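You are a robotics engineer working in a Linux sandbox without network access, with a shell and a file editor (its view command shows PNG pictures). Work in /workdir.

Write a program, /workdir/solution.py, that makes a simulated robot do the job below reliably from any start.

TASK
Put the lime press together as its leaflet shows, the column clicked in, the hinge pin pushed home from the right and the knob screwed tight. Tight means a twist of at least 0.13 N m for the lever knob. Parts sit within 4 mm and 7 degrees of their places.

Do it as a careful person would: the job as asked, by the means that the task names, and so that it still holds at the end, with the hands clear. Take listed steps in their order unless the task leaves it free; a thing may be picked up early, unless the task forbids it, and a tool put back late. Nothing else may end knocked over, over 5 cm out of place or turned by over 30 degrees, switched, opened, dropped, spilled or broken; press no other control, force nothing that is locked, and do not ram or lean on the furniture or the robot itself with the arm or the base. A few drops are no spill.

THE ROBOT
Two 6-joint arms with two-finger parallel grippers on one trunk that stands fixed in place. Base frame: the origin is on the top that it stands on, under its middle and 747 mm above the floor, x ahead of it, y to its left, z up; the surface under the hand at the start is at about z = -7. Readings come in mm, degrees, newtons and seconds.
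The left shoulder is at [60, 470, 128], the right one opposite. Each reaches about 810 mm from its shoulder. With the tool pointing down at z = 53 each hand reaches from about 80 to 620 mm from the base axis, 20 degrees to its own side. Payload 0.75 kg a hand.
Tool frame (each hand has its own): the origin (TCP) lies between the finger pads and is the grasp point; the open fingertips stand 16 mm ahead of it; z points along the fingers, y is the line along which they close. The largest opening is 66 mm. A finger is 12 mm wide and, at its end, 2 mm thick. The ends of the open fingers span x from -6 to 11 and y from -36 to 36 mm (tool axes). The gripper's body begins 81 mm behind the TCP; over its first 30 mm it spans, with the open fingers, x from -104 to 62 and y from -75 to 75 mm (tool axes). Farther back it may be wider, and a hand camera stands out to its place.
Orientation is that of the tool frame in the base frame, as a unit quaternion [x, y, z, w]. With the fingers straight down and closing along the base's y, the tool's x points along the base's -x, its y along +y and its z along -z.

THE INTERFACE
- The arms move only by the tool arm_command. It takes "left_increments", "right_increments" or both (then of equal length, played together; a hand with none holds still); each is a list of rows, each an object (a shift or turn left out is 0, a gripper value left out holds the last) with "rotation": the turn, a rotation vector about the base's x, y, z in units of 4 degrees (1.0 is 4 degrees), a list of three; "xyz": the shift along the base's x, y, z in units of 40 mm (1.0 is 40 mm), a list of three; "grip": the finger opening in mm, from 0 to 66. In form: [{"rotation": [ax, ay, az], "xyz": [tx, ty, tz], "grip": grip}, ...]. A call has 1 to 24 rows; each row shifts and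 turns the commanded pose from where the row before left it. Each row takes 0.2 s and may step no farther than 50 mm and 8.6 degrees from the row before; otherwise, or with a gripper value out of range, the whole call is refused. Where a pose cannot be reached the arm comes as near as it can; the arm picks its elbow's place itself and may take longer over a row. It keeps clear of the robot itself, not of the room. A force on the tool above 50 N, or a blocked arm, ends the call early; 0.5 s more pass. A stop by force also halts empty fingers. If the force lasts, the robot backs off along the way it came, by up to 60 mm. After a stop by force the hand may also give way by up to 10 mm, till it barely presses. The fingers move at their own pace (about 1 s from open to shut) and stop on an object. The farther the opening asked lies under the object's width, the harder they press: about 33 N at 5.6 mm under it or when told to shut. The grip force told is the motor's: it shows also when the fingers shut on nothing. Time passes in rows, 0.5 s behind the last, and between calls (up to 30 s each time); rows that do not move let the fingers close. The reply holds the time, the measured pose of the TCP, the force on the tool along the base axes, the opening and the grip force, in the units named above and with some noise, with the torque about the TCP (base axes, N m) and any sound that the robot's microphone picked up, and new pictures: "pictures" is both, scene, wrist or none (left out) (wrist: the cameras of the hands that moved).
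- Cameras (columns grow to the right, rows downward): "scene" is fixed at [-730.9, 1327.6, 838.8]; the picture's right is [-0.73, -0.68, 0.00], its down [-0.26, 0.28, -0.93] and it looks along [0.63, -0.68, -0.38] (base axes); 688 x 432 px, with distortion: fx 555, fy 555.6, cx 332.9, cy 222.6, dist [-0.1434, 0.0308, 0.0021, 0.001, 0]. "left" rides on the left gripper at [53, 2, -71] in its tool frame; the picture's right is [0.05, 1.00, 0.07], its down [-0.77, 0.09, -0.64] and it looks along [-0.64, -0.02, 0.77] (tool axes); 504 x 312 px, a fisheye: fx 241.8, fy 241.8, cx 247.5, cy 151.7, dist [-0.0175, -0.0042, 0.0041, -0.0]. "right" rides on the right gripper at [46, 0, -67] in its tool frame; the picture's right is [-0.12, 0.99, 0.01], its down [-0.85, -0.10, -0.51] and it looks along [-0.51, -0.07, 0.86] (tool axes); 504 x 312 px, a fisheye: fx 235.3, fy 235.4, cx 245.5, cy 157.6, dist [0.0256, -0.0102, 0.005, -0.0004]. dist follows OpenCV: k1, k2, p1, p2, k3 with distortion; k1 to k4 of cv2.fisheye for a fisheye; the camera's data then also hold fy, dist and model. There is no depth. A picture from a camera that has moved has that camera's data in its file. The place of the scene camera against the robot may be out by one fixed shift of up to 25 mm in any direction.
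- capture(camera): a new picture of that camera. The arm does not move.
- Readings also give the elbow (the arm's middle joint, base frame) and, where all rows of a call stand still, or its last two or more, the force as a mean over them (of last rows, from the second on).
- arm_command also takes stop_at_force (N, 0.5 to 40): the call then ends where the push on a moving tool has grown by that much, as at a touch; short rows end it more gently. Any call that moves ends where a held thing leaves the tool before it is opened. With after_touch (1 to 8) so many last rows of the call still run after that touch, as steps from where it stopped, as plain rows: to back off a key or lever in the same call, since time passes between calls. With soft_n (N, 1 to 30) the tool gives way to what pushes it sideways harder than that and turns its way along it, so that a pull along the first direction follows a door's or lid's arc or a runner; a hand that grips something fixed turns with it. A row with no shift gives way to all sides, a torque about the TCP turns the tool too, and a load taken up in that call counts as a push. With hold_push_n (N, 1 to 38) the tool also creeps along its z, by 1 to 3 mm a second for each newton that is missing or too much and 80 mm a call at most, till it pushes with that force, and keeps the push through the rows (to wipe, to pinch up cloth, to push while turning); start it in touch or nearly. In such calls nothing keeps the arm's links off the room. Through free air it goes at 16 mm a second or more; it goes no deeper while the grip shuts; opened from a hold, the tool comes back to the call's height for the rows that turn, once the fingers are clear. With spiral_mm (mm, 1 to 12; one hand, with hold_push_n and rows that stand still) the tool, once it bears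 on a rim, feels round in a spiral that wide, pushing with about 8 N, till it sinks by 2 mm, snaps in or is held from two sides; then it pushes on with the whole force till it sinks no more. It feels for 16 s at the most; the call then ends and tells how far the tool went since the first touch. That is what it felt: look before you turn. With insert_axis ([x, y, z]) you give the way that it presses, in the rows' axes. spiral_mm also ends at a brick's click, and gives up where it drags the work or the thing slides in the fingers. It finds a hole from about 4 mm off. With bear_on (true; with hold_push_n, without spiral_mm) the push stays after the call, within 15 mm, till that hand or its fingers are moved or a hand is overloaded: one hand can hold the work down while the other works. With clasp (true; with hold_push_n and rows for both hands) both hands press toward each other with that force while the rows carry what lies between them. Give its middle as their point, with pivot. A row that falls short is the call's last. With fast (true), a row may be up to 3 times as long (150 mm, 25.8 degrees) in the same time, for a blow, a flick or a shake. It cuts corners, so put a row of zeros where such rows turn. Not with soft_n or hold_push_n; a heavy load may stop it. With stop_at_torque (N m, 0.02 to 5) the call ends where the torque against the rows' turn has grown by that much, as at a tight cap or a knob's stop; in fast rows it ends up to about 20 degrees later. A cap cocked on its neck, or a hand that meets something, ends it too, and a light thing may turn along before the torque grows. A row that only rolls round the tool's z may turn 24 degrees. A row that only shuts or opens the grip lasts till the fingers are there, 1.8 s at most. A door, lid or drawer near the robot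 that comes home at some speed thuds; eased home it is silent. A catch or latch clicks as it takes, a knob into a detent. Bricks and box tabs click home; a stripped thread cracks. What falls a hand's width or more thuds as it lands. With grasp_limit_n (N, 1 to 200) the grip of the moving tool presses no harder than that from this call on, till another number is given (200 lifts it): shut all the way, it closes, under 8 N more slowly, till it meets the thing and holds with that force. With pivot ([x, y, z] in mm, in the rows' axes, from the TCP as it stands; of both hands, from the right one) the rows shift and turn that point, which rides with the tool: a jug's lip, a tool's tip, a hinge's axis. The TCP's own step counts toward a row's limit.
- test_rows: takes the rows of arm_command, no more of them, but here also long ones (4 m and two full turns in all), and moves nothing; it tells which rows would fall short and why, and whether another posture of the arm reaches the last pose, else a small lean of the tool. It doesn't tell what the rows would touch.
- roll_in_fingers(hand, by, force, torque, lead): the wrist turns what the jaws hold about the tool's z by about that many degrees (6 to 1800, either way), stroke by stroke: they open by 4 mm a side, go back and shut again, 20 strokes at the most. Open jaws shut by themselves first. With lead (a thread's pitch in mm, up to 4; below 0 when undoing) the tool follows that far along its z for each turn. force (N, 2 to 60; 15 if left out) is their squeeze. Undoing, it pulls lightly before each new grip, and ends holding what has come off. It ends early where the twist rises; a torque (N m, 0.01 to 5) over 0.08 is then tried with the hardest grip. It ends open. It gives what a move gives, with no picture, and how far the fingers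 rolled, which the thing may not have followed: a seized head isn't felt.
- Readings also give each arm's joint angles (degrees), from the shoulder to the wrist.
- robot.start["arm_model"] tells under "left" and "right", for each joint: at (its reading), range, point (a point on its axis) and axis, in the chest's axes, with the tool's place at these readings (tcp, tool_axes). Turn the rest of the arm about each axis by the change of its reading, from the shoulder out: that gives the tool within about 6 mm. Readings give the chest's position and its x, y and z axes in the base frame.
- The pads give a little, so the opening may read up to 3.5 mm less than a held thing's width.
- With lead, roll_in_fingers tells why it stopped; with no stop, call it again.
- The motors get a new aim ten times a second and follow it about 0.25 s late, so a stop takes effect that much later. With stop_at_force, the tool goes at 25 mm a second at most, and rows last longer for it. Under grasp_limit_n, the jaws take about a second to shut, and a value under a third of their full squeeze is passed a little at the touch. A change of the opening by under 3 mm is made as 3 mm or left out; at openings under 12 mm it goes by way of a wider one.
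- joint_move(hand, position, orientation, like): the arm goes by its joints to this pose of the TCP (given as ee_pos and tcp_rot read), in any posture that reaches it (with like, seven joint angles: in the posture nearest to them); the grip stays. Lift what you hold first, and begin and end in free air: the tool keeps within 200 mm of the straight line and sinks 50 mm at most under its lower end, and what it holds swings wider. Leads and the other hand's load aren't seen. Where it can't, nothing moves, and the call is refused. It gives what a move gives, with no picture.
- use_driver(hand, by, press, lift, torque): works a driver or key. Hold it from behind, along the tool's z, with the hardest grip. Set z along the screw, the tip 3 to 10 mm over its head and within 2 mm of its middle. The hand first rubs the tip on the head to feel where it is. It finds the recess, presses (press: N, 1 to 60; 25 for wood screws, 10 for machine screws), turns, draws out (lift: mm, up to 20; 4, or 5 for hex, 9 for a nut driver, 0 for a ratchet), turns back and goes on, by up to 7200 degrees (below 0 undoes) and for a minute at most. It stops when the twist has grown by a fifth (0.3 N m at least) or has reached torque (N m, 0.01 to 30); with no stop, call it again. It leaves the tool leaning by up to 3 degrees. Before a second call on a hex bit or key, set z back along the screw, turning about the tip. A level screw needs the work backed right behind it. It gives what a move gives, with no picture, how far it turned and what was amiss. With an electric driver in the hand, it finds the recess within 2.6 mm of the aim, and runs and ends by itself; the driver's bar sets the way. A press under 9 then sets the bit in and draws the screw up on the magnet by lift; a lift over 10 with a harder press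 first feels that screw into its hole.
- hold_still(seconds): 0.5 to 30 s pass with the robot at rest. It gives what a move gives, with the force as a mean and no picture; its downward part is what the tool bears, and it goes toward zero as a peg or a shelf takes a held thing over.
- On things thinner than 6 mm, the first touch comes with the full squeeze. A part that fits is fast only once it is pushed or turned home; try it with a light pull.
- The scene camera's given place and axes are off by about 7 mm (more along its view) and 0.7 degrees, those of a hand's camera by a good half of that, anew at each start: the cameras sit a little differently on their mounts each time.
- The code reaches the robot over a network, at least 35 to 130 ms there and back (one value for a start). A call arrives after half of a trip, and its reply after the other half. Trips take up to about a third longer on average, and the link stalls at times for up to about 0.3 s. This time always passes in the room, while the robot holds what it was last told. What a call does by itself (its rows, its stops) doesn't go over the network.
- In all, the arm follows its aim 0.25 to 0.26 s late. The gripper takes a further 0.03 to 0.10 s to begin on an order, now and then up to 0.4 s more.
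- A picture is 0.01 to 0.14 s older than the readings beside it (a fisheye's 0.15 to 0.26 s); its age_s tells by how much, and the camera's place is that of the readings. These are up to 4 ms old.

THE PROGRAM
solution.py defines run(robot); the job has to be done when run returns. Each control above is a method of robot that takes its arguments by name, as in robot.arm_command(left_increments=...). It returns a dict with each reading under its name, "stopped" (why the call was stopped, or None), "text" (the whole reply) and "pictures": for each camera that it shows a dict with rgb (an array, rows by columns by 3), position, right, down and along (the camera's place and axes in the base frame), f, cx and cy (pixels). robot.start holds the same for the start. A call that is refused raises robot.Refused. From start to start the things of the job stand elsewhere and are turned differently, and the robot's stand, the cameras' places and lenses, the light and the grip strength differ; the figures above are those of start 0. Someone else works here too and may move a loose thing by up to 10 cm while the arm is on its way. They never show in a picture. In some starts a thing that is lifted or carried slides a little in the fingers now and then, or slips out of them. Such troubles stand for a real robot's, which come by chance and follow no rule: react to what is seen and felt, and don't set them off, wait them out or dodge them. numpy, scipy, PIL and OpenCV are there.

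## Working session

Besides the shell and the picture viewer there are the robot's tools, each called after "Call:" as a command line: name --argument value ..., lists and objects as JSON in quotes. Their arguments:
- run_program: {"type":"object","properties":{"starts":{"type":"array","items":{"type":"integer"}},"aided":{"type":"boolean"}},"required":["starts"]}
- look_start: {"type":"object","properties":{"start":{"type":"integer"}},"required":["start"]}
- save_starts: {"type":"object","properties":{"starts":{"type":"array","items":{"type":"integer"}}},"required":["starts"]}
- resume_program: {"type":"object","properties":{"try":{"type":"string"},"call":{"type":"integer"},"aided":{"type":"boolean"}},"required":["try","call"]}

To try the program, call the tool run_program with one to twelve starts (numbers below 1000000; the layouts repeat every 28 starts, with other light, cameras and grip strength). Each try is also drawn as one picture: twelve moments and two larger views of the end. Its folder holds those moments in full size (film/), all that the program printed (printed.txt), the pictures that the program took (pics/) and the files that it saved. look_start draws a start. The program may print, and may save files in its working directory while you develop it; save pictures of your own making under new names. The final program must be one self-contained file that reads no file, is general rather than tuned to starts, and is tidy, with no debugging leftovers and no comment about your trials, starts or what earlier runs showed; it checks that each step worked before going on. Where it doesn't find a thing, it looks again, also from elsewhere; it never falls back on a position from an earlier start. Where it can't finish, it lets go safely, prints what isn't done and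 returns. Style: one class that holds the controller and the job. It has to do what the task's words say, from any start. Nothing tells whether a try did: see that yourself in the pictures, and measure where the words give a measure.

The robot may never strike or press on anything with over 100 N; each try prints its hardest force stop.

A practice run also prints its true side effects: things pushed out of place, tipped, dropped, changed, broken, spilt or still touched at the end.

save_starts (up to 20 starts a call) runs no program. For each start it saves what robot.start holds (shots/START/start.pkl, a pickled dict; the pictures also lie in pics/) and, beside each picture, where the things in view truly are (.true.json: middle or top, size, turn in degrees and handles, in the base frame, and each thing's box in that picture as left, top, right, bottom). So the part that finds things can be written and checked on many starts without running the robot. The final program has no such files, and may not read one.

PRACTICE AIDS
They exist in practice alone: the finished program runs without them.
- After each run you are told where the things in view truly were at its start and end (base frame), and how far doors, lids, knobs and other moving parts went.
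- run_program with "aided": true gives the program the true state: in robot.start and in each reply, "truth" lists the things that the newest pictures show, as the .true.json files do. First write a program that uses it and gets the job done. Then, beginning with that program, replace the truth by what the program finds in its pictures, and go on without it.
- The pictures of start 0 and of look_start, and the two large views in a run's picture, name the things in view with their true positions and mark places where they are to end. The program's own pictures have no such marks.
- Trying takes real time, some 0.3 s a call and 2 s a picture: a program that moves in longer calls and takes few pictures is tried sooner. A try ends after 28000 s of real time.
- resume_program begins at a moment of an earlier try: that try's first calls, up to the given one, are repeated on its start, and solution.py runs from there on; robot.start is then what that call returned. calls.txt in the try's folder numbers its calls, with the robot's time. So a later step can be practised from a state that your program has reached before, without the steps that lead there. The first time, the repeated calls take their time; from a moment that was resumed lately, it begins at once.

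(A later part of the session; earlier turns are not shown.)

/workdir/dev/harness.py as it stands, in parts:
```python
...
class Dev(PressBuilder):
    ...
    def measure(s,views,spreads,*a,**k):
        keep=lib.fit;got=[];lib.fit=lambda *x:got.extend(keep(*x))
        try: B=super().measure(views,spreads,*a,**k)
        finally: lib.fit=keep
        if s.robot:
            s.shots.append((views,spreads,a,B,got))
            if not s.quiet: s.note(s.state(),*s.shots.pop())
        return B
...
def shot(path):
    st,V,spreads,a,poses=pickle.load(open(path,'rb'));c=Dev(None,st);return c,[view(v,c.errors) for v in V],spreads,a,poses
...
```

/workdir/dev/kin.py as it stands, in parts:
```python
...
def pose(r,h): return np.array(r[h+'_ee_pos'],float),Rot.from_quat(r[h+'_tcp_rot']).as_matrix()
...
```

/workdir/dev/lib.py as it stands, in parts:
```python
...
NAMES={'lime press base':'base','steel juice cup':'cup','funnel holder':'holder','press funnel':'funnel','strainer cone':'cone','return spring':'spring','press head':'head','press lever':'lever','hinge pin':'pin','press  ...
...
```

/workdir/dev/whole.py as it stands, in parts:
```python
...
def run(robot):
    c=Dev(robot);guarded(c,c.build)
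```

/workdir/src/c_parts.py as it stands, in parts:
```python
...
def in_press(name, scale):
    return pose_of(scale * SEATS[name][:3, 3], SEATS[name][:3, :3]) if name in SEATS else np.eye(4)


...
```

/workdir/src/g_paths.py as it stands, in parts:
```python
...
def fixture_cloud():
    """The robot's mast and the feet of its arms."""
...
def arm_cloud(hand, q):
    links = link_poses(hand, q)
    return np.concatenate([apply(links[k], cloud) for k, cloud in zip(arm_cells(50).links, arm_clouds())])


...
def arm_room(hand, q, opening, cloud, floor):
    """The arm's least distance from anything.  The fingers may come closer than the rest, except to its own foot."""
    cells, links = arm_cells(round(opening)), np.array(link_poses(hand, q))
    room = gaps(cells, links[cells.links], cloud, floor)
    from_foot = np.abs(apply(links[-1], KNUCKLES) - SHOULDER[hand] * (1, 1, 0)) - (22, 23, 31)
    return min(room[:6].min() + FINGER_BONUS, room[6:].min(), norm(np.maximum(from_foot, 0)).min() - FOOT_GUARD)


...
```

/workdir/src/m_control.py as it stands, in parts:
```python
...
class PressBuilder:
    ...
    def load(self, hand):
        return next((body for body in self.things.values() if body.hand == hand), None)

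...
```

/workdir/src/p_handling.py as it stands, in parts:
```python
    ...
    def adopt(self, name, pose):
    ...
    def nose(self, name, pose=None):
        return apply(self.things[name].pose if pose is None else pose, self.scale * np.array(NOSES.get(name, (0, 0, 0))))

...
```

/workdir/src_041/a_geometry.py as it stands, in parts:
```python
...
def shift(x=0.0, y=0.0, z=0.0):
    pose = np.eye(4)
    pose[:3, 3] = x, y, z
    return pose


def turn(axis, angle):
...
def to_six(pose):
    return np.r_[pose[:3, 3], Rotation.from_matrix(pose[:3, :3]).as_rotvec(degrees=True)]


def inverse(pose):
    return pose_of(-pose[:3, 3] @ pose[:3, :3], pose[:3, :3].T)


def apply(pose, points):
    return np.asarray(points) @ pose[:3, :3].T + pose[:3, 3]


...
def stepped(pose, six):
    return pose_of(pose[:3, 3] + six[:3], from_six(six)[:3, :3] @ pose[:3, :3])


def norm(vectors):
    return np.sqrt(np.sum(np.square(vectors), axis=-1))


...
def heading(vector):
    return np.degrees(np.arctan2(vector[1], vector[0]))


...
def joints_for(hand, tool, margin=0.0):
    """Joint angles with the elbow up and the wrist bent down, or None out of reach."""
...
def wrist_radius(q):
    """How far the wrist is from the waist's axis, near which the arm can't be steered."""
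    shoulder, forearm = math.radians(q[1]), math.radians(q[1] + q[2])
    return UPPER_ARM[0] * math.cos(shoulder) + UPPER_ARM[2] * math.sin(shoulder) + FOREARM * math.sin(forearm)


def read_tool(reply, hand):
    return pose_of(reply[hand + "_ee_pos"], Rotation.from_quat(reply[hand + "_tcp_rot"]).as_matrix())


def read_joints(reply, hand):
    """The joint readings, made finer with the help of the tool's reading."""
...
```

```bash
cd /workdir && dev/lg 045_start28 512 640 | cut -c1-150; cat dev/show.py; cat dev/moves.py
```

```text
512 m1 press s0.69/177 [-1.9 -1.8 -1 0 -.1 -.8]
512 m1 spring s0.63/85 [-.1 1.7 -.1 1.1 1 0]
512 ## fitted spring 512
512 # grasp head right c0.1 [2 0 30 -176 0 39]
516 m2NO head s0.14/145 [2.9 .5 .9 -1 -1.2 -.3]
516 !! Trying again, as the head isn't where it was.
526 m1 press s0.61/736 [-.2 -.4 -.1 0 0 .3]
550 m1 head s0.66/360 [0 1.4 -.5 0 .4 .6]
550 # grasp head right c0.1 [2 0 30 -176 0 39]
553 m1 head s0.70/142 [.9 -.1 -.8 -.3 -1.1 -.5]
558 adv .8 n4 [1.4 -.4 -.2] r0.1 F [-4 -3 2]
559 grip 31.2 33.3
562 m3 head s0.67/170 [-.3 .3 1.4 -.2 -14.7 .2]
565 m7 head s0.59/161 [1.5 0 -.6 .1 -20.7 0]
570 m1 press s0.61/148 [.8 .1 .8 0 0 .4]
570 !! Trying again, as the right arm can't reach its place.
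571 adv -5.7 n0 [1.3 3.8 -5.7] r20.7 F [-2 -6 -10]
575 m2 head s0.64/154 [.1 .1 1.7 .1 -15.8 -.2]
578 adv .2 n3 [.3 .1 -.3] r0.4 F [5 6 -1]
582 adv 9.0 n4 [.8 .5 -8.9] r0.4 F [-7 -12 4]
588 m1 head s0.64/140 [.7 .4 -.3 -.2 .4 -.2]
598 m2 press s0.60/723 [-.6 -.1 -.8 0 0 -.4]
625 m1 head s0.68/323 [.3 0 .7 .1 .3 .1]
625 # grasp head left c0.2 [-2 0 30 0 155 0]
629 m1 head s0.74/164 [-.2 -1.5 -.7 .1 0 0]
635 adv -2.7 n5 [1 -.4 2.9] r0.2 F [-5 7 0]
636 grip 31.2 33.5
639 m1 head s0.72/162 [-.3 -.6 -.1 .3 2.3 -.1]
640 STOPPED stopped in row 6 (left hand): the arm was blocked; the commanded pose is now the measured one
640 !! Trying again, as the left arm was stopped: stopped in row 6 (left hand): the arm was blocked; the commanded pose is now the measured one.
"""show.py RUN call[b..][n][:zoomhalf] ... : overlays of saved measurements (n = no marks); zoom centres on the nose, with c on the middle"""
from harness import *
d=sorted(glob.glob(f'/workdir/runs/{sys.argv[1]}*'))[0];ims=[];zoom=any(':' in a for a in sys.argv[2:])
for a in sys.argv[2:]:
    a,_,z=a.partition(':');n=int(a.rstrip('nbc'));c,V,sp,_,poses=shot(f'{d}/v/m{n:04d}'+'b'*a.count('b')+'.pkl');B=[body_of(press_shape(tuple(c.done),c.scale) if k=='press' else c.shape(k),p) for k,p in zip(sp,poses)];k0=list(sp)[0]
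    for v,p in zip(V,poses[len(sp):]): v.pose=p
    for v in V:
        im=overlay(v,B,*((apply(B[0].pose,B[0].shape.middle if 'c' in a else c.scale*np.array(NOSES.get(k0,(0,0,0)))),float(z),330) if z else (None,None,504)),blockers=[b for k,b in c.things.items() if k not in sp and not('press' in sp and k in c.done)]+c.hands(),draw='n' not in a);cv2.putText(im,f'{n} {v.hand}',(4,14),0,.5,(255,255,255));ims.append(im)
cv2.imwrite('/tmp/a.png',mont(ims,min(len(ims),(3 if len(ims) in(5,6) else 4) if zoom else 2 if len(ims) in(2,4) else 3)))
"""moves.py RUNPREFIX name... : true changes of things"""
from harness import *
for d in sorted(glob.glob(f'/workdir/runs/{sys.argv[1]}*')):
    if not os.path.exists(d+'/calls.pkl'): continue
    last={};out={}
    for n,k,kw,r in pickle.load(open(d+'/calls.pkl','rb')):
        for t in r.get('truth') or []:
            m=NAMES.get(t['name'],t['name'])
            if m in sys.argv[2:]:
                v=np.array([*t['centre'],t.get('yaw',0)])
                if m not in last or np.abs(wrap(v-last[m]))[:3].max()>.9 or (m in('rack','base') and abs(wrap(v-last[m])[3])>.9): out.setdefault(m,[]).append(f'{n}:'+','.join(f'{x:.0f}' for x in v));last[m]=v
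    print(os.path.basename(d),*[f'{m} '+' '.join(o[:int(os.environ.get("N",7))])+' |' for m,o in out.items()])
```

View /workdir/runs/045_start28/film.png

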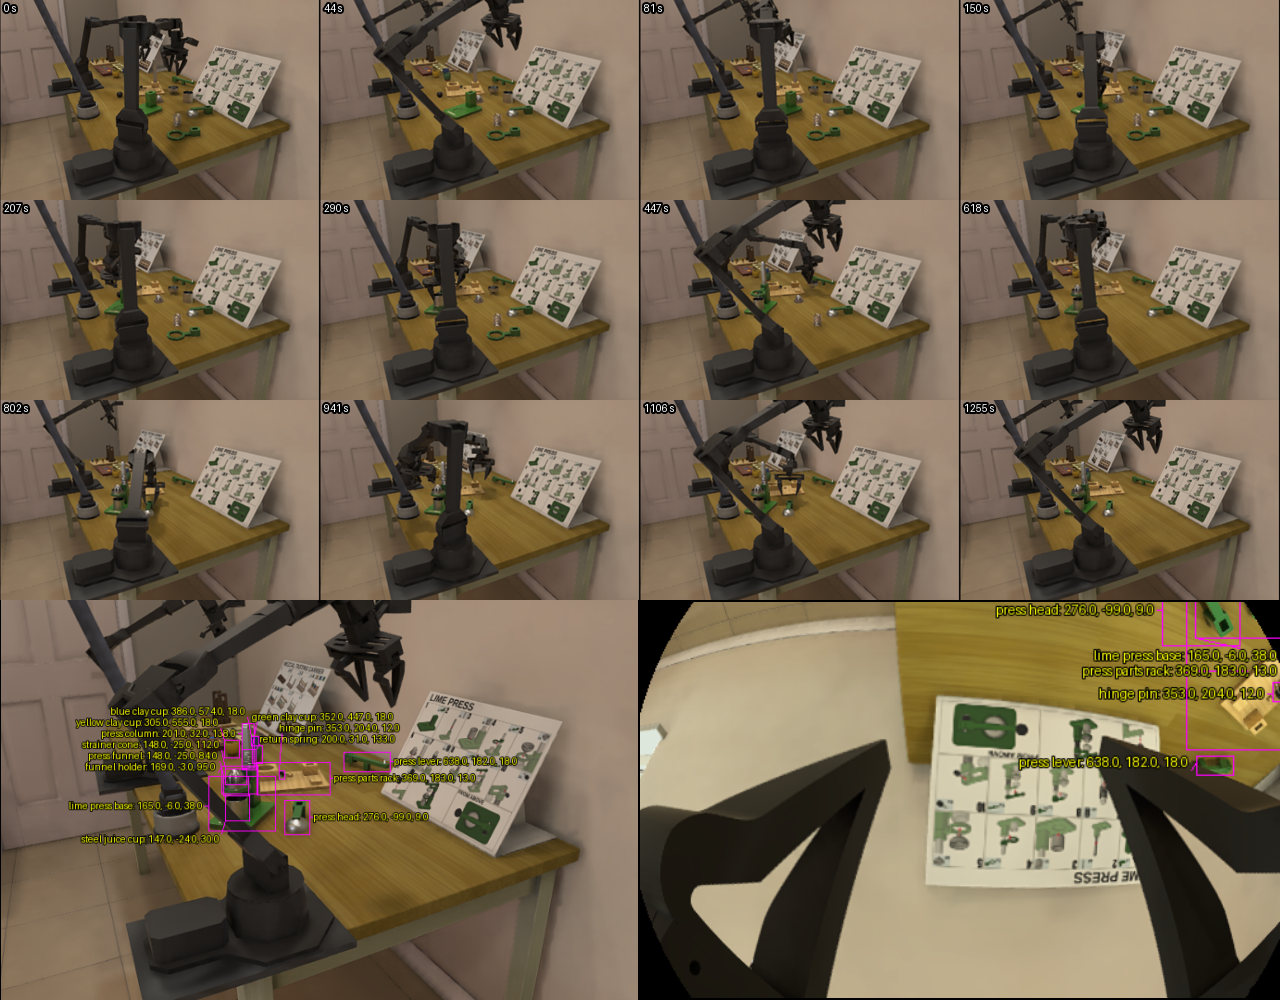

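```bash
cd /workdir/dev && cat > stops.py <<'E'
"""stops.py RUN : details of blocked calls"""
from harness import *
for d in sorted(glob.glob(f'/workdir/runs/{sys.argv[1]}*')):
    L=pickle.load(open(d+'/calls.pkl','rb'));prev=None
    for n,k,kw,r in L:
        if r.get('stopped') and 'sank' not in r['stopped']:
            h='left' if '(left' in r['stopped'] else 'right';q=read_joints(r,h);rows=kw[h+'_increments'];P=read_tool(prev,h);Q=[]
            for row in rows: P=stepped(P,np.r_[np.array(row['xyz'])*40,np.array(row['rotation'])*4]);Q.append(P)
            i=int(r['stopped'].split()[3])
            print(os.path.basename(d),n,h,r['stopped'][:70],'rows',len(rows),'t',round(r['time']-prev['time'],1))
            print('  from',read_joints(prev,h).round(),read_tool(prev,h)[:3,3].round(),'at',q.round(),read_tool(r,h)[:3,3].round(),'F',r[h+'_force'],'open',r[h+'_opening'])
            for j in sorted({max(i-2,0),i-1,len(Q)-1}): 
                a=joints_for(h,Q[j],-9);print('  row',j+1,None if a is None else a.round(),Q[j][:3,3].round())
            o=OTHER[h];print('  room fixture',arm_room(h,q,r[h+'_opening'],fixture_cloud().T,-9).round(),'other',arm_room(h,q,r[h+'_opening'],arm_cloud(o,read_joints(r,o)).T,-9).round(),read_tool(r,o)[:3,3].round())
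        if 'left_ee_pos' in r: prev=r
E
python3 stops.py 045
```

```text
045_start28 640 left stopped in row 6 (left hand): the arm was blocked; the commanded pose  rows 17 t 2.0
  from [-59.  46.  61. -22.  67.  66.] [291. -55.  25.] at [-59.  46.  49. -21.  82.  59.] [289. -52.  82.] F [0.5, 0.5, -5.1] open 31.2
  row 5 [-59.  38.  52. -21.  84.  60.] [281. -42. 145.]
  row 6 [-59.  35.  50. -21.  87.  58.] [277. -34. 174.]
  row 17 [-61.  14.  71. -23.  90.  68.] [204.  41. 252.]
  room fixture 40.0 other 40.0 [ 290. -434.  355.]
045_start28 705 left stopped in row 6 (left hand): the arm was blocked; the commanded pose  rows 17 t 1.9
  from [-59.  45.  61. -22.  68.  66.] [295. -51.  28.] at [-59.  45.  51. -20.  81.  60.] [291. -48.  78.] F [1.1, 0.0, -5.3] open 31.2
  row 5 [-59.  37.  53. -21.  84.  59.] [283. -37. 148.]
  row 6 [-59.  35.  51. -20.  88.  58.] [279. -29. 177.]
  row 17 [-62.  13.  72. -23.  89.  68.] [202.  42. 252.]
  room fixture 40.0 other 40.0 [ 289. -435.  351.]
045_start28 770 left stopped in row 6 (left hand): the arm was blocked; the commanded pose  rows 17 t 2.0
  from [-59.  45.  61. -22.  67.  66.] [296. -53.  33.] at [-59.  45.  51. -21.  81.  60.] [292. -49.  82.] F [0.3, -0.9, -4.5] open 31.5
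  row 5 [-59.  37.  53. -21.  83.  59.] [285. -40. 152.]
  row 6 [-59.  35.  51. -21.  87.  57.] [280. -32. 181.]
  row 17 [-61.  13.  73. -26.  87.  70.] [201.  40. 252.]
  room fixture 40.0 other 40.0 [ 288. -433.  351.]
045_start28 837 left stopped in row 6 (left hand): the arm was blocked; the commanded pose  rows 17 t 2.0
  from [-59.  44.  62. -22.  66.  65.] [292. -51.  28.] at [-59.  44.  50. -20.  82.  58.] [292. -50.  89.] F [0.6, -3.0, -5.9] open 31.2
  row 5 [-59.  36.  55. -20.  82.  58.] [281. -37. 147.]
  row 6 [-59.  34.  53. -20.  86.  57.] [277. -29. 176.]
  row 17 [-62.  13.  72. -23.  89.  68.] [202.  41. 251.]
  room fixture 40.0 other 40.0 [ 291. -432.  352.]
045_start34 792 left stopped in row 1 (left hand): the arm was blocked; the commanded pose  rows 1 t 1.1
  from [-54.   9.  87. -11.  56. 110.] [326.  47. 215.] at [-55.   9.  87. -11.  56. 110.] [320.  45. 214.] F [-0.7, -0.6, -0.9] open 16.5
  row 1 [-55.   8.  87. -11.  56. 110.] [318.  44. 214.]
  room fixture 40.0 other 32.0 [268.  17. 199.]
045_start34 1026 left stopped in row 1 (left hand): the arm was blocked; the commanded pose  rows 1 t 1.2
  from [-53.   8.  89. -15.  54. 112.] [328.  48. 214.] at [-53.   8.  89. -15.  54. 112.] [329.  48. 215.] F [1.1, -1.0, -1.0] open 16.3
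  row 1 [-54.   8.  89. -15.  54. 112.] [319.  44. 214.]
  room fixture 40.0 other 29.0 [271.  14. 200.]
045_start34 1390 left stopped in row 1 (left hand): the arm was blocked; the commanded pose  rows 1 t 1.0
  from [-55.   6.  93.  -9.  48. 104.] [326.  51. 208.] at [-55.   6.  93.  -9.  48. 104.] [324.  51. 208.] F [0.8, -1.1, 1.2] open 16.3
  row 1 [-56.   6.  94.  -9.  48. 104.] [317.  48. 208.]
  room fixture 40.0 other 23.0 [273.  14. 199.]
045_start35 795 right stopped in row 1 (right hand): the arm was blocked (hand on something  rows 1 t 1.3
  from [ 79.   9. 100. -65.  55. -83.] [297. -30. 214.] at [ 79.   9. 100. -65.  55. -83.] [296. -31. 213.] F [-1.4, -3.5, -1.7] open 0.0
  row 1 [ 78.   9. 100. -65.  55. -83.] [302. -34. 214.]
  room fixture 40.0 other 17.0 [354.  -7. 216.]
045_start35 967 right stopped in row 1 (right hand): the arm was blocked; the commanded pose rows 1 t 1.2
  from [  44.   22.   67.   27.   71. -121.] [384. -36. 223.] at [  44.   22.   67.   27.   71. -121.] [384. -35. 223.] F [-0.9, -0.3, -1.4] open 16.7
  row 1 [  45.   22.   67.   27.   71. -122.] [375. -32. 223.]
  room fixture 40.0 other 40.0 [312. -11. 221.]
```

```bash
cd /workdir/dev && cat > lifts.py <<'E'
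from harness import *
import re
R={}
for d in sorted(glob.glob('/workdir/runs/04[0-9]*')+glob.glob('/workdir/runs/0[5-9]*')):
    if not os.path.exists(d+'/calls.pkl') or not os.path.exists(d+'/log.txt'): continue
    L={n:(k,kw,r) for n,k,kw,r in pickle.load(open(d+'/calls.pkl','rb'))};name=None
    for l in open(d+'/log.txt'):
        w=l.split()
        if '# grasp' in l: name,h=w[3],w[4]
        if len(w)>1 and w[1]=='grip' and name and name!='base':
            n=int(w[0])
            if n+1 in L and h+'_increments' in L[n+1][1]:
                up=sum(r['xyz'][2]*40 for r in L[n+1][1][h+'_increments']);a,b=read_tool(L[n][2],h),read_tool(L[n+1][2],h);q=read_joints(L[n][2],h)
                if up>30: R.setdefault(name,[]).append((round(wrist_radius(q)),round(norm(a[:2,3]-SHOULDER[h][:2])),h[0],round(up-b[2,3]+a[2,3]),round(L[n+1][2][h+'_force'][2])))
            name=None
for k,v in R.items(): print(k,' '.join(f'{h}{a}/{b}:{c},F{f}' for a,b,h,c,f in sorted(v)[-9:]))
E
python3 lifts.py; ./lg 045_start34 745 905 | cut -c1-140; cat calls.py
```

```text
head r414/338:7,F-8 r424/474:20,F-7 r425/475:17,F-6 r457/519:25,F-12 l495/528:21,F-6 l537/578:38,F-11 l537/580:42,F-12 l538/578:41,F-10 l541/581:44,F-12
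column l421/481:15,F-4 l423/481:14,F-4 l430/514:15,F-5 l433/527:17,F-6 l438/529:20,F-5 l440/533:19,F-5 l462/490:13,F-5 l464/490:16,F-4 r468/564:18,F-5
cup r300/358:10,F-4 r302/366:13,F-5 r303/364:11,F-5 r333/396:9,F-5 r354/421:12,F-5 r356/421:10,F-4 r358/424:11,F-5 r377/451:11,F-4 r529/593:26,F-5
holder r430/407:15,F-5 r441/353:8,F-4 r441/354:14,F-8 r503/629:20,F-5 r509/432:14,F-5 r509/432:19,F-6 r519/429:9,F-5 r521/430:4,F-4 l575/707:27,F-5
funnel l554/573:20,F-4 l556/574:22,F-4 r556/614:22,F-4 r556/623:20,F-4 r556/624:25,F-5 r557/614:25,F-4 r570/668:18,F-4 r572/640:15,F-3 r572/640:20,F-4
cone r278/292:8,F-4 r285/321:10,F-4 r299/345:10,F-4 r306/358:10,F-5 r334/378:13,F-3 r360/414:13,F-5 r361/414:10,F-4 r422/480:13,F-4 r516/564:19,F-4
spring r320/273:7,F-3 r320/290:8,F-4 r346/287:6,F-4 r355/286:7,F-3 r357/288:8,F-5 r365/316:11,F-4 r393/328:12,F-4 l482/576:16,F-3 l543/484:32,F-6
knob l456/460:17,F-4 r478/480:15,F-4 l479/470:18,F-4 r483/476:17,F-3 r484/477:19,F-4 r517/508:17,F-4 r546/548:20,F-4 r548/555:17,F-3 r550/546:22,F-4
lever l519/527:16,F-5 l527/653:24,F-5 r538/490:19,F-5 r549/664:28,F-5 r555/616:26,F-4 r559/627:23,F-3 r571/665:24,F-4 r572/663:24,F-4 l573/597:21,F-5
pin l440/452:15,F-3 l444/467:16,F-4 l486/471:15,F-3 l497/502:16,F-3 l506/503:15,F-4 l530/529:18,F-4 r536/563:24,F-3 r537/541:21,F-3 r570/595:23,F-4
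750 m1 pin s0.64/98 [-.3 -.1 .4 0 .1 0]
750 m pin s0.62/98 [-.1 0 .2 0 .4 0] press s0.55/1065 [-.3 -.2 -.2 0 .1 0]
750 m pin s0.63/98 [0 .1 -.1 0 .1 0] lever s0.59/453 [.4 .2 -1.1 .9 .3 .3]
753 adv -.1 n3 [0 0 .6] r0.3 F [-4 6 -4]
757 m pin s0.61/66 [.3 -.1 -.7 0 -1.9 0] lever s0.59/287 [.7 .4 0 .2 -.1 .1]
767 adv .3 n10 [.1 -1.4 .8] r0.3 F [1 2 -2]
771 m pin s0.58/62 [0 .2 -.2 0 -3.5 -.1] lever s0.58/284 [-.6 .9 .6 -.2 0 .1]
772 grip .0 24.9
783 adv 1.9 n9 [1.9 .2 1.5] r0.6 F [-4 -3 -5]
792 STOPPED stopped in row 1 (left hand): the arm was blocked; the commanded pose is now the measured one
798 m pin s0.51/54 [1.6 0 -.2 0 1.7 0] lever s0.58/385 [-.7 .1 -.6 1.2 -.9 -1.3]
808 m lever s0.60/191 [1.3 -.9 .7 -.8 1 .1] pin s0.62/55 [4.8 1.9 -1.1 .1 -.3 -.8]
815 adv .3 n7 [.7 -.4 -.1] r0.5 F [0 1 1]
816 grip 22.8 32.6
824 m lever s0.57/171 [-.7 -.8 -.7 -.8 1.5 .5] pin s0.64/58 [-2.2 .5 -2.5 -.6 1.3 4.2]
830 adv .2 n6 [.1 0 -.2] r0.1 F [0 -1 3]
831 grip 22.8 33.0
839 m lever s0.58/180 [-.5 -.4 -.4 -.3 -.2 -.9] pin s0.64/54 [1.2 -2.5 -.6 -.1 .3 -3.2]
847 adv .9 n8 [-.3 -.3 -.9] r0.2 F [1 -2 3]
848 grip 22.8 33.3
856 m lever s0.62/182 [-.5 -.6 .1 -.4 .7 -.2] pin s0.67/53 [-.1 -1.3 -.4 -.1 .4 -2.8]
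864 adv -.0 n8 [-.4 -.7 .2] r0.1 F [0 -1 4]
865 grip 23.0 33.3
870 !! Trying again, as the pin isn't home.
880 m2 press s0.51/1225 [1.9 0 -.1 .1 .1 -.7]
880 m6 pin s0.58/19 [2 .7 -1 -.5 2.7 -.8]
880 # grasp pin left c0.9 [-4 0 19 0 180 0]
884 m1 pin s0.65/50 [-2.9 .3 -.5 -.1 .7 -1]
890 adv .1 n5 [0 0 -.1] r0.1 F [0 -1 3]
891 grip 16.5 32.5
894 m7 pin s0.41/38 [-1.6 .2 1.3 -.1 25.6 .1]
897 m7 pin s0.49/34 [-1.2 0 2.7 0 4.5 0]
902 m2NO press s0.36/746 [-2 -.4 0 0 .1 2.5]
902 !! Trying again, as the press isn't where it was.
905 HEARD thud
from harness import *
d=sorted(glob.glob(f'/workdir/runs/{sys.argv[1]}*'))[0];h=sys.argv[2]
for n,k,kw,r in pickle.load(open(d+'/calls.pkl','rb')):
    if int(sys.argv[3])<=n<=int(sys.argv[4]) and k!='capture':
        R=kw.get(h+'_increments',[]);print(n,k[:4],len(R),'cmd',40*np.sum([x['xyz'] for x in R],axis=0).round(3) if R else '','pos',r[h+'_ee_pos'],'q',read_joints(r,h),'F',r[h+'_force'],'o',r[h+'_opening'],r[h+'_gripper_force'],r['stopped'] or '')
```

```bash
cd /workdir/dev && for d in ../runs/04[015]*; do echo -n "$(basename $d): "; awk '/# grasp head/{printf "\n   G %s %s %s %s %s %s %s: ",$5,$7,$8,$9,$10,$11,$12} $3=="head" && $2 ~ /^m[0-9]/{s=$0; sub(/.*\[/,"",s); split(s,a," "); printf "%s ",a[5]}' <(sed 's/\[ */[/g' $d/log.txt) | tr '\n' ' '; echo; done; python3 calls.py 045_start34 left 783 794 | cut -c1-200;  python3 calls.py 045_start34 right 783 794 | cut -c1-200; python3 show.py 045_start34 771:45 798:45 808:60 824:60
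```

```text
040_start1:     G right [0. -0. 29. -178. 0. 23.]: -0.2 0.4 0.5 -0.5 
040_start11: 
040_start12: 
040_start14: 
040_start6: 
040_start9:     G right [2. -0. 30. -176. 0. 39.]: 0.1 0.7 -0.3 0.9 
041_start29:     G right [0. -0. 29. -178. 0. 23.]: -0.8 0.7 -0. -0.9     G left [-0. 0. 29. 0. 165. 0.]: 1. -0.8 -0. 0. -0.2 
041_start34: 
041_start37:     G right [2. -0. 30. -176. 0. 39.]: -0.1 0.8 -0.4 0.1 1. 
041_start39:     G right [2. -0. 29. -176. 0. 39.]: -0. 0.3 0.3 -0.1 -0.7 -0.2 
041_start40:     G right [2. -0. 28. -176. 0. 39.]: 0.8 0.3 0.2 -0.1 -0.1 -0. -0. -0.3 
041_start42:     G right [4. -0. 29. -172. 0. 54.]: -0.1 0.3 -0. -0.1 -0. 0.1 -0.1 -0.2 0.1 -0.2 0. -0.1 -0.1 -0. -0.1 -0.1 0.1 -0.2 -0.1 0.1 -0.1 -0.1 0.6     G right [4. -0. 29. -172. 0. 54.]: -0.2 -0.3 0. -0.1 -0.1 -0. -0.1 -0.1 0.1 -0.1 -0.1 -0.2 0.1 -0.1 -0. -0.2 0. -0.1 -0. 0.1 0. -0.1 0.6     G right [4. -0. 29. -172. 0. 54.]: -0.4 0.3 -0.1 -0.2 -0.1 -0.1 -1.1 -1.5 -0.5 
045_start28:     G right [2. -0. 30. -176. 0. 39.]: -1.2 0.4     G right [2. -0. 30. -176. 0. 39.]: -1.1 -14.7 -20.7 -15.8 0.4 0.3     G left [-2. 0. 30. 0. 155. 0.]: -0. 2.3 14. 0.1 0.5     G left [-2. 0. 30. 0. 155. 0.]: -0.1 3.1 13.8 0.3 0.4     G left [-2. 0. 30. 0. 155. 0.]: -0.1 5.5 17.6 -0. 0.3     G left [-2. 0. 30. 0. 155. 0.]: 0. 2.8 17.8 0.3 
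045_start30:     G right [2. -0. 29. -176. 0. 39.]: -0.1 0.5 -0.4 0.2 -0. 0.9 -0.2 
045_start31:     G right [0. -0. 29. -178. 0. 23.]: -1.1 0.3 0.3 0.1 -0.2 -1.6 -1.2 
045_start32:     G right [2. 0. 30. 0. 175. 0.]: 0.1 -1.1 0. 0.2 0.1 -0.1 
045_start33:     G right [-2. 0. 28. 0. 155. 0.]: 0.2 0.1 0.2 0.3 1. 
045_start34:     G right [2. -0. 29. -176. 0. 39.]: -0.2 -1.2 -0.3 0.1 -1.7 -3.4 0.2 
045_start35:     G right [2. -0. 29. -176. 0. 39.]: -0.4 -0.2 -4.7 0.6 -0.1 0.1 0.1 
045_start42:     G right [4. -0. 29. -172. 0. 54.]: 0.1 0.1 0.1 -0.2 -0.6 -0.9 0. 0.1 0.3 -1.1 
783 arm_ 0 cmd  pos [328.6, 47.6, 213.3] q [-54.14   8.53  87.41 -10.51  54.81 109.99] F [0.5, 2.8, -0.9] o 16.3 33.1 
784 arm_ 1 cmd [-6.72 -3.4  -0.24] pos [327.8, 47.5, 214.2] q [-54.19   8.52  87.2  -10.55  55.18 109.99] F [3.1, 2.0, -1.3] o 16.3 32.9 
785 arm_ 1 cmd [-7.   -3.4  -0.24] pos [327.2, 46.7, 214.7] q [-54.23   8.55  87.1  -10.75  55.22 110.17] F [7.1, -0.7, 1.0] o 16.3 32.7 
786 arm_ 1 cmd [-7.08 -3.32 -0.24] pos [327.1, 46.6, 214.8] q [-54.26   8.54  87.1  -10.74  55.21 110.16] F [6.5, 3.3, -2.9] o 16.3 32.9 
787 arm_ 1 cmd [-7.2  -3.24 -0.24] pos [327.0, 46.5, 214.7] q [-54.28   8.55  87.1  -10.72  55.21 110.09] F [8.6, 2.2, 0.5] o 16.3 33.0 
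788 arm_ 1 cmd [-7.36 -3.16 -0.24] pos [326.9, 46.6, 214.7] q [-54.3    8.59  87.02 -10.64  55.36 109.86] F [9.9, 3.9, -2.1] o 16.3 32.2 
789 arm_ 1 cmd [-7.4  -3.04 -0.24] pos [326.8, 46.4, 214.8] q [-54.32   8.61  86.96 -10.63  55.39 109.89] F [15.0, -0.1, 1.1] o 16.3 32.4 
790 arm_ 1 cmd [-7.52 -2.96 -0.2 ] pos [326.7, 46.3, 214.8] q [-54.34   8.62  86.96 -10.63  55.39 109.89] F [15.5, 2.4, -1.1] o 16.3 32.8 
791 arm_ 1 cmd [-7.52 -2.8  -0.2 ] pos [326.0, 46.7, 214.6] q [-54.35   8.61  86.94 -10.72  55.62 109.92] F [16.5, 3.2, -0.4] o 16.5 32.8 
792 arm_ 1 cmd [-7.6  -2.68 -0.2 ] pos [319.9, 45.0, 213.9] q [-54.98   8.56  87.   -10.81  56.11 110.09] F [-0.7, -0.6, -0.9] o 16.5 32.6 stopped in row 1 (left hand): the arm was blocked; the comman
793 arm_ 9 cmd [ 0.36 -0.28  5.  ] pos [321.2, 43.7, 214.3] q [-54.97   8.62  86.99 -10.79  55.59 110.39] F [2.0, -3.5, 1.0] o 16.3 32.7 
794 arm_ 0 cmd  pos [321.3, 43.6, 214.3] q [-54.97   8.63  86.97 -10.79  55.58 110.39] F [1.7, -2.6, 0.3] o 16.3 33.3 
783 arm_ 1 cmd [ 3.56 -2.56  4.32] pos [267.7, 17.4, 198.8] q [ 81.    10.81 108.72 -95.18  40.39 -60.37] F [-4.4, -3.2, -5.2] o 0.0 25.3 
784 arm_ 1 cmd [ 6.32 -3.12  0.4 ] pos [268.2, 17.2, 199.8] q [ 80.99  10.78 108.71 -95.37  40.57 -60.18] F [-5.7, -1.2, -3.4] o 0.0 25.3 
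785 arm_ 1 cmd [ 6.08 -3.12  0.36] pos [268.3, 17.2, 200.1] q [ 80.99  10.77 108.69 -95.39  40.6  -60.39] F [-7.4, -5.7, -2.8] o 0.0 24.9 
786 arm_ 1 cmd [ 5.96 -3.16  0.36] pos [268.4, 17.2, 200.2] q [ 80.98  10.77 108.57 -94.97  40.61 -60.88] F [-11.2, -2.7, -3.7] o 0.0 25.3 
787 arm_ 1 cmd [ 5.88 -3.2   0.36] pos [268.6, 17.2, 200.3] q [ 80.98  10.8  108.6  -95.26  40.7  -60.07] F [-11.1, -2.9, -5.0] o 0.0 25.0 
788 arm_ 1 cmd [ 5.76 -3.24  0.36] pos [268.7, 17.0, 200.3] q [ 80.98  10.78 108.61 -95.2   40.71 -60.8 ] F [-13.8, -3.5, -5.0] o 0.0 25.0 
789 arm_ 1 cmd [ 5.68 -3.28  0.36] pos [268.8, 17.0, 200.3] q [ 80.99  10.81 108.59 -95.2   40.81 -60.6 ] F [-16.5, -3.1, -5.7] o 0.0 25.7 
790 arm_ 1 cmd [ 5.6  -3.32  0.36] pos [268.8, 16.9, 200.3] q [ 80.99  10.8  108.61 -95.22  40.8  -60.51] F [-18.2, -4.4, -5.2] o 0.0 24.8 
791 arm_ 1 cmd [ 5.56 -3.4   0.36] pos [268.8, 16.9, 200.3] q [ 80.99  10.79 108.6  -95.16  40.79 -60.48] F [-19.7, -2.8, -6.3] o 0.0 24.4 
792 arm_ 1 cmd [ 5.52 -3.48  0.36] pos [268.5, 16.8, 199.3] q [ 81.06  10.89 108.6  -94.99  40.91 -60.7 ] F [-0.3, -1.2, -0.9] o 0.0 25.1 stopped in row 1 (left hand): the arm was blocked; the command
793 arm_ 9 cmd [-1.04  0.28  3.96] pos [267.9, 17.2, 198.9] q [ 81.05  10.86 108.6  -94.86  40.62 -60.79] F [-0.4, 1.0, -1.9] o 0.0 25.4 
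794 arm_ 2 cmd [-25.32  -8.32  -1.96] pos [242.6, 10.4, 196.2] q [ 84.69   9.38 111.21 -93.95  43.6  -59.78] F [0.7, 6.9, -2.3] o 0.0 24.9 
```

View /tmp/a.png

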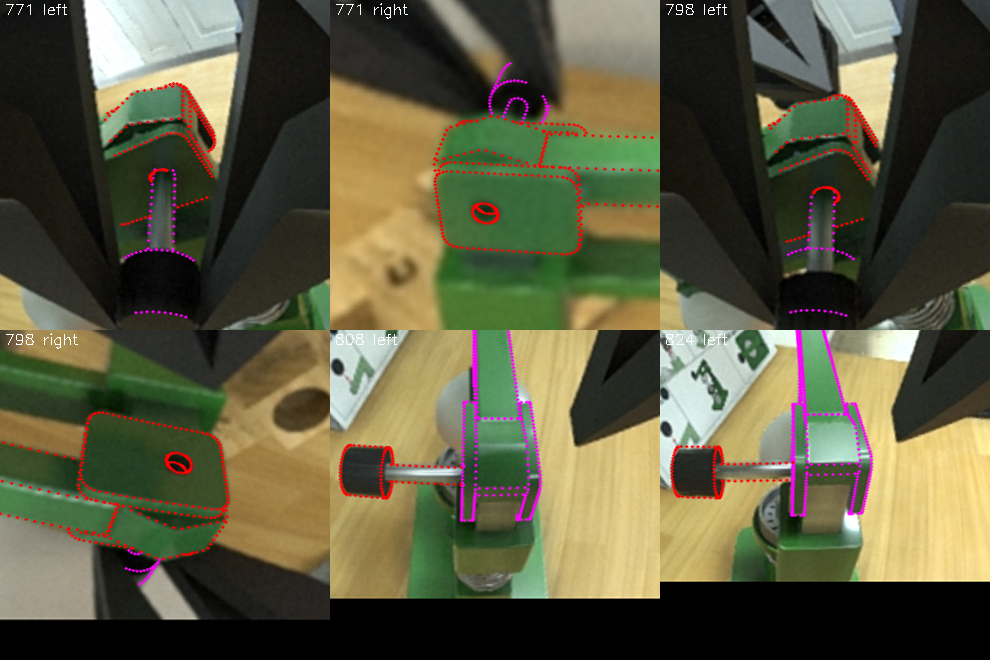

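```bash
cd /workdir/dev && cat > pins.py <<'E'
from harness import *
for d in sorted(sum([glob.glob(f'/workdir/runs/{a}*') for a in sys.argv[1:]],[])):
    if not os.path.exists(d+'/calls.pkl'): continue
    L=pickle.load(open(d+'/calls.pkl','rb'));T={};run=[];c=Dev(None,d+'/state_end.pkl');s=c.scale
    for i,(n,k,kw,r) in enumerate(L):
        for t in r.get('truth') or []: T[NAMES.get(t['name'],t['name'])]=t
        both='left_increments' in kw and 'right_increments' in kw and len(kw['left_increments'])==1
        if both:
            if not run:
                first=L[i-1][3];h='left' if first['left_opening']>5 else 'right';B=shift(*T['column']['centre'])@turn('z',T['base']['yaw']-90);way=-B[:3,1]
                lv=inverse(B)@shift(*T['lever']['centre'])@turn('z',T['lever']['yaw']-90)@shift(-72.8*s)
                head=f"{os.path.basename(d)} {n} s{s:.2f} {h[0]} lever xy {lv[:2,3].round(1)} top {T['lever']['foot_top_z'][1]-T['column']['foot_top_z'][1]-14.6*s:.1f} foot {T['lever']['foot_top_z'][0]-T['column']['foot_top_z'][1]+34*s:.1f} yaw {heading(lv[:2,0]):.1f}: "
            p=[(np.array(r[a+'_ee_pos'])-first[a+'_ee_pos'])@way for a in (h,OTHER[h])]
            run.append(f"{p[0]-p[1]:.0f}/{(np.array(r[OTHER[h]+'_force'])-r[h+'_force'])@way/2:.0f}"+'!'*bool(r['stopped']))
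        elif run: print(head+' '.join(run));run=[]
E
python3 pins.py 040 041 045; python3 - <<'E'
from harness import *
L=pickle.load(open('/workdir/runs/045_start34/calls.pkl','rb'))
for n,k,kw,r in L:
    if n==771: print([t for t in r['truth'] if t['name'] in('press lever','press column')])
E
grep -h -B1 -A0 "^[0-9]* grip [23][0-9]\." ../runs/045_start33/log.txt | tail -8
```

```text
041_start29 738 s0.97 l lever xy [-1.1 -0.1] top 0.9 foot -2.1 yaw 1.0: 1/4 5/6 8/7 13/7 17/8
041_start37 735 s1.04 l lever xy [ 0.6 -0.1] top 1.8 foot -3.6 yaw 0.0: 2/6 3/5 6/7 12/8 18/8
041_start39 771 s1.00 l lever xy [-0.6 -0.4] top 0.4 foot -3.1 yaw 0.0: -0/5 0/8 3/9 4/11 15/10
041_start40 999 s0.94 l lever xy [ 0.4 -0.9] top 1.2 foot -2.9 yaw -0.0: 4/3 7/5 16/5
041_start42 1218 s1.04 l lever xy [ 0.1 -0.3] top 0.8 foot -3.5 yaw 1.0: 2/6 4/8 9/8 12/7 15/9 17/11
045_start30 848 s1.02 l lever xy [-0.4 -0.6] top 0.1 foot -3.3 yaw 0.0: 0/6 5/4 5/6 12/8 17/7
045_start31 839 s1.00 r lever xy [ 0.8 -0.4] top 1.3 foot -2.8 yaw 0.0: 1/8 1/8 1/9 4/10 4/13 5/14 5/15 6/18 16/15
045_start32 860 s1.03 l lever xy [-0.9 -1.7] top 0.9 foot -2.9 yaw -1.0: -0/6 2/8 7/10 14/9 18/12
045_start33 724 s0.94 l lever xy [ 0.  -1.2] top 1.3 foot -3.1 yaw 1.0: 1/6 2/11 2/7 2/13 2/14 3/15 8/11 8/18 8/16 9/17 9/21 10/17 15/16 15/22
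045_start34 784 s1.00 l lever xy [-0.7 -0.4] top 1.4 foot -2.1 yaw 0.0: 1/5 2/8 2/9 3/10 3/12 3/16 3/17 4/18 10/-0!
045_start34 1019 s1.00 l lever xy [ -63.6 -156.6] top -211.6 foot -191.1 yaw 56.0: 3/3 3/6 4/6 4/8 4/11 4/13 4/15 3/1!
045_start34 1382 s1.00 l lever xy [ -63.6 -156.6] top -211.6 foot -191.1 yaw 56.0: 1/5 1/8 2/7 2/10 3/11 3/12 4/15 4/15 5/0!
045_start35 787 s1.02 l lever xy [-0.9 -0.2] top 1.2 foot -2.5 yaw 0.0: -0/5 -0/9 0/11 1/14 1/15 1/16 5/15 5/19 5/0!
045_start35 959 s1.02 r lever xy [-0.3 -0.2] top 1.2 foot -2.5 yaw -2.0: 1/5 1/6 1/9 2/11 2/15 2/15 3/16 5/17 5/-0!
045_start35 1144 s1.02 r lever xy [ 96.  152.9] top -215.8 foot -194.5 yaw -100.0: 7/1 8/6 12/6 12/10 11/9 19/12
045_start42 765 s1.04 l lever xy [-0.9  0.6] top 0.8 foot -3.5 yaw -0.0: 3/6 5/3 7/8 10/8 13/10 17/12
[{'name': 'press lever', 'centre': [306.0, -37.0, 203.0], 'size': [23.0, 171.0, 49.0], 'yaw': 14.0, 'tilt': 1, 'foot_top_z': [177.0, 229.0]}, {'name': 'press column', 'centre': [289.0, 33.0, 131.0], 'size': [14.0, 20.0, 166.0], 'yaw': 14.0, 'tilt': 0, 'foot_top_z': [48.0, 213.0]}]
459 adv -0.1 n5 [-0.4  0.7 -0.4] r0.1 F [1 1 2]
460 grip 28.6 33.1
--
540 adv 0.9 n4 [ 1.2 -0.7 -0.4] r0.3 F [-2  0  1]
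541 grip 27.7 33.0
--
790 adv 0.7 n6 [-0.   0.1 -0.8] r0.2 F [4 7 2]
791 grip 37.2 33.3
```

```bash
cd /workdir/dev && cat > t18.py <<'E'
from harness import *
def offs(f,names):
    c,V,sp,a,poses=shot(f);c.done=[n for n in c.done if n not in('lever','pin')]
    B=c.measure(V,{'press':ON_TABLE,'lever':(2,2,2,1.5,1.5,2)},(3,1.5,.8));s=c.scale
    P=inverse(B[0].pose@c.in_press('lever')@shift(z=24*s))@B[1].pose@shift(z=24*s);return to_six(P).round(1)
for d in sorted(glob.glob('/workdir/runs/04[15]*')):
    F=sorted(glob.glob(d+'/v/m*.pkl'));S=[(f,pickle.load(open(f,'rb'))) for f in F]
    a=[f for f,x in S if list(x[2])==['pin','press']];b=[f for f,x in S if list(x[2])==['knob','press']]
    st=[(f,x) for f,x in S if list(x[2])==['pin','lever'] and len(x[1])==2]
    o=''
    if len(st)>1:
        f,x=st[1];c=Dev(None,x[0]);c.adopt('pin',x[4][0]);c.adopt('lever',x[4][1]);L=c.things['lever'].pose
        o=f" tip {(apply(inverse(L),c.nose('pin'))-c.scale*np.array([0,11.4,24])).round(1)} dir {np.degrees(c.things['pin'].pose[:3,0]@L[:3,:3])[[0,2]].round(1)}"
    if a: print(os.path.basename(d),'before',offs(a[0],0),'after',offs(b[0],0) if b else '',o)
E
python3 t18.py | sed 's/  */ /g'
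```

```text
041_start29 before [-0.3 0.9 0.2 1.5 1.1 0.4] after [-0.8 -0.6 0.6 1. 0.9 -0.4] tip [ 0.2 -3.7 0.8] dir [-1.2 0.8]
041_start37 before [-0.3 -0.2 0.4 -0.2 1.2 0. ] after [-0.8 0. 0.8 -0. 1.1 0.2] tip [ 0.1 -3.3 2. ] dir [-1.7 2. ]
041_start39 before [-0.2 -0.2 0.1 0.1 1.1 0. ] after [-0.4 1.1 1. 0.5 1.3 0. ] tip [-0.9 -3.2 1.5] dir [-0.8 1.5]
041_start40 before [-0.2 -0.3 0.1 0.7 1.2 -0.4] after [-0.2 -0.8 0.5 1.7 1.6 1. ] tip [-0.5 -3.8 1.2] dir [-1.3 1.2]
041_start42 before [-0.8 0.1 0.5 0.4 1.4 0.1] after tip [-0.9 -3.4 0.4] dir [-1.1 0.5]
045_start30 before [-0.5 -0.1 0.4 -0.5 1.3 -0.9] after [-0.5 2. -0. 4.8 1. -0.2] tip [-0.6 -3.6 1.4] dir [-1.7 1.4]
045_start31 before [-0.2 0.8 0.5 0.9 1. -0.1] after [-0.1 0.9 0.3 1.3 1. 0.1] tip [ 0.9 -3.5 2. ] dir [0. 3.2]
045_start32 before [-0.4 0.5 -0.2 -0.2 1. -1.3] after [-0. 1.9 0.5 -1.7 1.4 -0.8] tip [-1.2 -3.1 1.8] dir [-1.4 1.8]
045_start33 before [-0.3 0.2 -0.1 1.5 1.3 0.1] after tip [-0.8 -3.3 1.4] dir [-1.9 1.3]
045_start34 before [ 0.2 -0.4 0.4 -0.1 1.1 0.3] after tip [-1.2 -3.6 1.4] dir [-1.4 3.2]
045_start35 before [-0.1 -1.1 0.2 0.1 1. -0. ] after tip [-0.5 -3.6 -0. ] dir [-0.1 -0.3]
045_start42 before [-0.6 0.2 0.5 -0.1 1.2 -0.5] after [-0.5 1.2 -0.2 2.2 0.9 -0.2] tip [-0.2 -3. 0.6] dir [-0.7 0.3]
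```

```bash
cd /workdir/dev && N=12 python3 moves.py 045_start31 cone funnel | cut -c1-700; ./lg 045_start31 450 476 | cut -c1-130; ./lg 045_start33 738 830 | cut -c1-130;  ./lg 045_start30 1140 1175 | cut -c1-130
```

```text
045_start31 funnel 5:148,222,11,-25 376:146,221,51,-27 380:186,-45,130,117 391:183,-48,119,116 417:184,-49,82,116 474:184,-48,82,116 558:183,-49,82,113 611:184,-48,82,105 633:185,-47,82,107 851:184,-50,82,104 878:185,-51,82,104 894:184,-53,82,103 | cone 5:196,-366,12,127 432:194,-368,51,128 436:187,-48,147,161 446:184,-47,128,162 450:184,-48,128,162 474:184,-48,109,162 558:185,-47,109,158 611:192,-46,103,105 633:193,-44,103,106 650:194,-44,103,106 851:193,-48,103,103 878:193,-49,103,103 |
454 m1 cone s0.67/158 [-.1 0 .3 0 2.1 0]
454 m cone s0.66/159 [-.1 -.1 .5 0 .9 0] press s0.62/1039 [0 0 -.2 0 -.1 -.3]
454 m cone s0.68/157 [.1 .1 -.3 0 .2 0] funnel s0.62/248 [.1 -.5 .1 -.3 -.4 0]
464 adv -.9 n10 [-.9 .8 .9] r0.3 F [-1 2 2]
464 adv -10.3 n0 [-1 .9 10.3] r0.3 F [-1 2 2]
468 adv 5.3 n4 [-.4 -1 -5.4] r0.4 F [1 3 14]
476 m1 press s0.61/776 [.1 .3 -.1 -.1 .1 .3]
476 m1 cone s0.62/73 [.5 .5 .2 -.1 -.4 0]
476 ## fitted cone 476
476 # grasp spring right c1.0 [-5 0 40 0 140 0]
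743 m pin s0.50/47 [.3 0 -.5 0 .1 0] lever s0.62/444 [-.7 -.6 .1 0 -.1 .6]
752 m lever s0.58/209 [1.6 1.1 -1.4 -4 -.3 .3] pin s0.58/49 [.1 2.2 -.8 -.1 -.1 .2]
759 adv -1.0 n7 [1 0 1] r0.3 F [0 1 2]
760 grip 40.5 33.2
768 m lever s0.55/201 [.6 -2.1 -1.4 -4.3 .3 -.2] pin s0.28/50 [1.4 .5 -.6 -.2 0 -1]
775 adv -2.0 n7 [0 .4 1.9] r0.3 F [2 6 2]
776 grip 40.9 33.1
784 m lever s0.65/199 [-1.7 -.2 -.3 -5.5 -.1 1.1] pin s0.39/53 [-2.2 1.3 -.9 -.1 0 4.8]
790 adv .7 n6 [0 .1 -.8] r0.2 F [4 7 2]
791 grip 37.2 33.3
799 m lever s0.41/176 [4 -4.2 -2.9 -5.4 -.9 .1] pin s0.42/57 [-3 1.2 -.2 0 0 -.2]
805 adv .5 n6 [.1 .5 -.6] r0.3 F [2 7 2]
806 grip 40.7 32.4
811 !! Trying again, as the pin isn't home.
821 m2 press s0.52/1313 [-.5 -.6 0 .2 0 1]
821 m5NO pin s0.34/43 [-6.1 -12.4 -2.4 11.3 43.5 -.7]
1142 stroke [.12 .21 .15 .21 .26 .18 .25 .3 .31 .34 .33 .26]
1151 m2NO press s0.40/645 [-2.5 -.2 -.7 .1 -.4 -2.1]
1151 m2 knob s0.81/73 [-10.9 -1.6 -4.7 -.1 .4 0]
1151 !! Trying again, as the knob is off its seat.
1161 m2 press s0.47/1289 [-.8 -.7 0 .3 -.1 -.4]
1161 m1 knob s0.74/42 [-1.6 -.3 1.5 .1 -.3 -.2]
```

```bash
cd /workdir/dev && ./lg 045_start31 556 652 | cut -c1-130; python3 show.py 045_start33 752:50 768:50 784:50 799:50; cp /tmp/a.png /tmp/b.png; python3 - <<'E'
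from harness import *
L=pickle.load(open('/workdir/runs/045_start31/calls.pkl','rb'))
for n,k,kw,r in L:
    if 556<n<612 and k=='capture': print(n,kw['camera'],[t['centre'] for t in r['truth'] if t['name'] in('strainer cone',)],end='; ')
E
```

```text
560 m1 press s0.64/317 [0 .1 -1.7 0 -.1 -.2]
560 m1 spring s0.65/98 [-.2 -.6 1.7 .1 -1 0]
560 ## fitted spring 560
560 # grasp head right c0.6 [0 0 29 -178 0 23]
564 m1 head s0.70/149 [.7 .3 .3 .1 -1.1 .3]
570 adv -.9 n5 [1.1 -.1 1.3] r0.4 F [-1 0 2]
571 grip 30.0 31.1
574 m1 head s0.71/174 [0 .2 0 -.2 .3 0]
577 m1 head s0.68/174 [-.2 0 .3 0 .3 .1]
582 m2 press s0.52/150 [-.8 -1.4 .5 .1 0 0]
584 adv .8 n1 [-.4 -.9 -.8] r0.1 F [4 10 0]
592 m1 head s0.63/384 [0 0 .1 .1 .1 0]
592 m head s0.63/384 [0 0 0 0 0 0] press s0.59/317 [.4 .8 .6 0 0 .3]
592 m head s0.63/384 [-.1 0 0 0 0 0] column s0.68/112 [.1 .3 .1 0 0 -.2]
606 adv 12.3 n14 [.1 .4 -12.3] r0.4 F [1 3 1]
609 adv -.1 n2 [1.5 1.7 -.1] r0.1 F [-2 -5 -9]
618 m1 head s0.64/381 [.5 .1 .2 .1 -.2 .2]
618 m head s0.64/381 [0 0 0 0 0 0] press s0.55/317 [-.1 -.1 .4 0 0 -.9]
618 m head s0.64/381 [-.1 0 0 0 0 0] column s0.67/81 [.4 .3 0 -.1 0 0]
629 adv 4.9 n11 [.2 .6 -4.9] r0.5 F [-2 -5 -2]
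641 m7 head s0.58/325 [.1 -.2 -1.1 -.1 -1.6 .3]
641 m head s0.58/326 [0 0 -.1 0 0 0] press s0.55/571 [1.6 2.1 .3 -.1 .1 1.1]
641 m head s0.58/326 [-.3 0 0 0 -.2 0] column s0.68/110 [.2 -1 0 -.5 .1 -1.6]
641 adv -46.2 n0 [-.4 -.3 46.2] r1.8 F [0 1 2]
641 adv -12.5 n0 [0 .1 12.5] r1.8 F [0 1 2]
644 adv 4.5 n3 [-.2 .1 -4.5] r0.4 F [-2 -4 13]
652 m2 press s0.57/390 [0 -.3 -.5 0 0 .3]
652 m4 head s0.59/242 [.3 .3 -.8 -.1 -1.2 -.2]
652 ## fitted head 652
652 # grasp lever left c2.0 [81 0 40 -169 0 62]
558 right [[185.0, -47.0, 109.0]]; 560 left [[185.0, -47.0, 109.0]]; 564 right [[185.0, -47.0, 109.0]]; 574 right [[185.0, -47.0, 109.0]]; 577 right [[185.0, -47.0, 109.0]]; 579 right [[185.0, -47.0, 109.0]]; 582 left [[185.0, -47.0, 109.0]]; 586 right [[185.0, -47.0, 109.0]]; 588 left [[185.0, -47.0, 109.0]]; 592 left [[185.0, -47.0, 109.0]]; 611 right [[192.0, -46.0, 103.0]]; 
```

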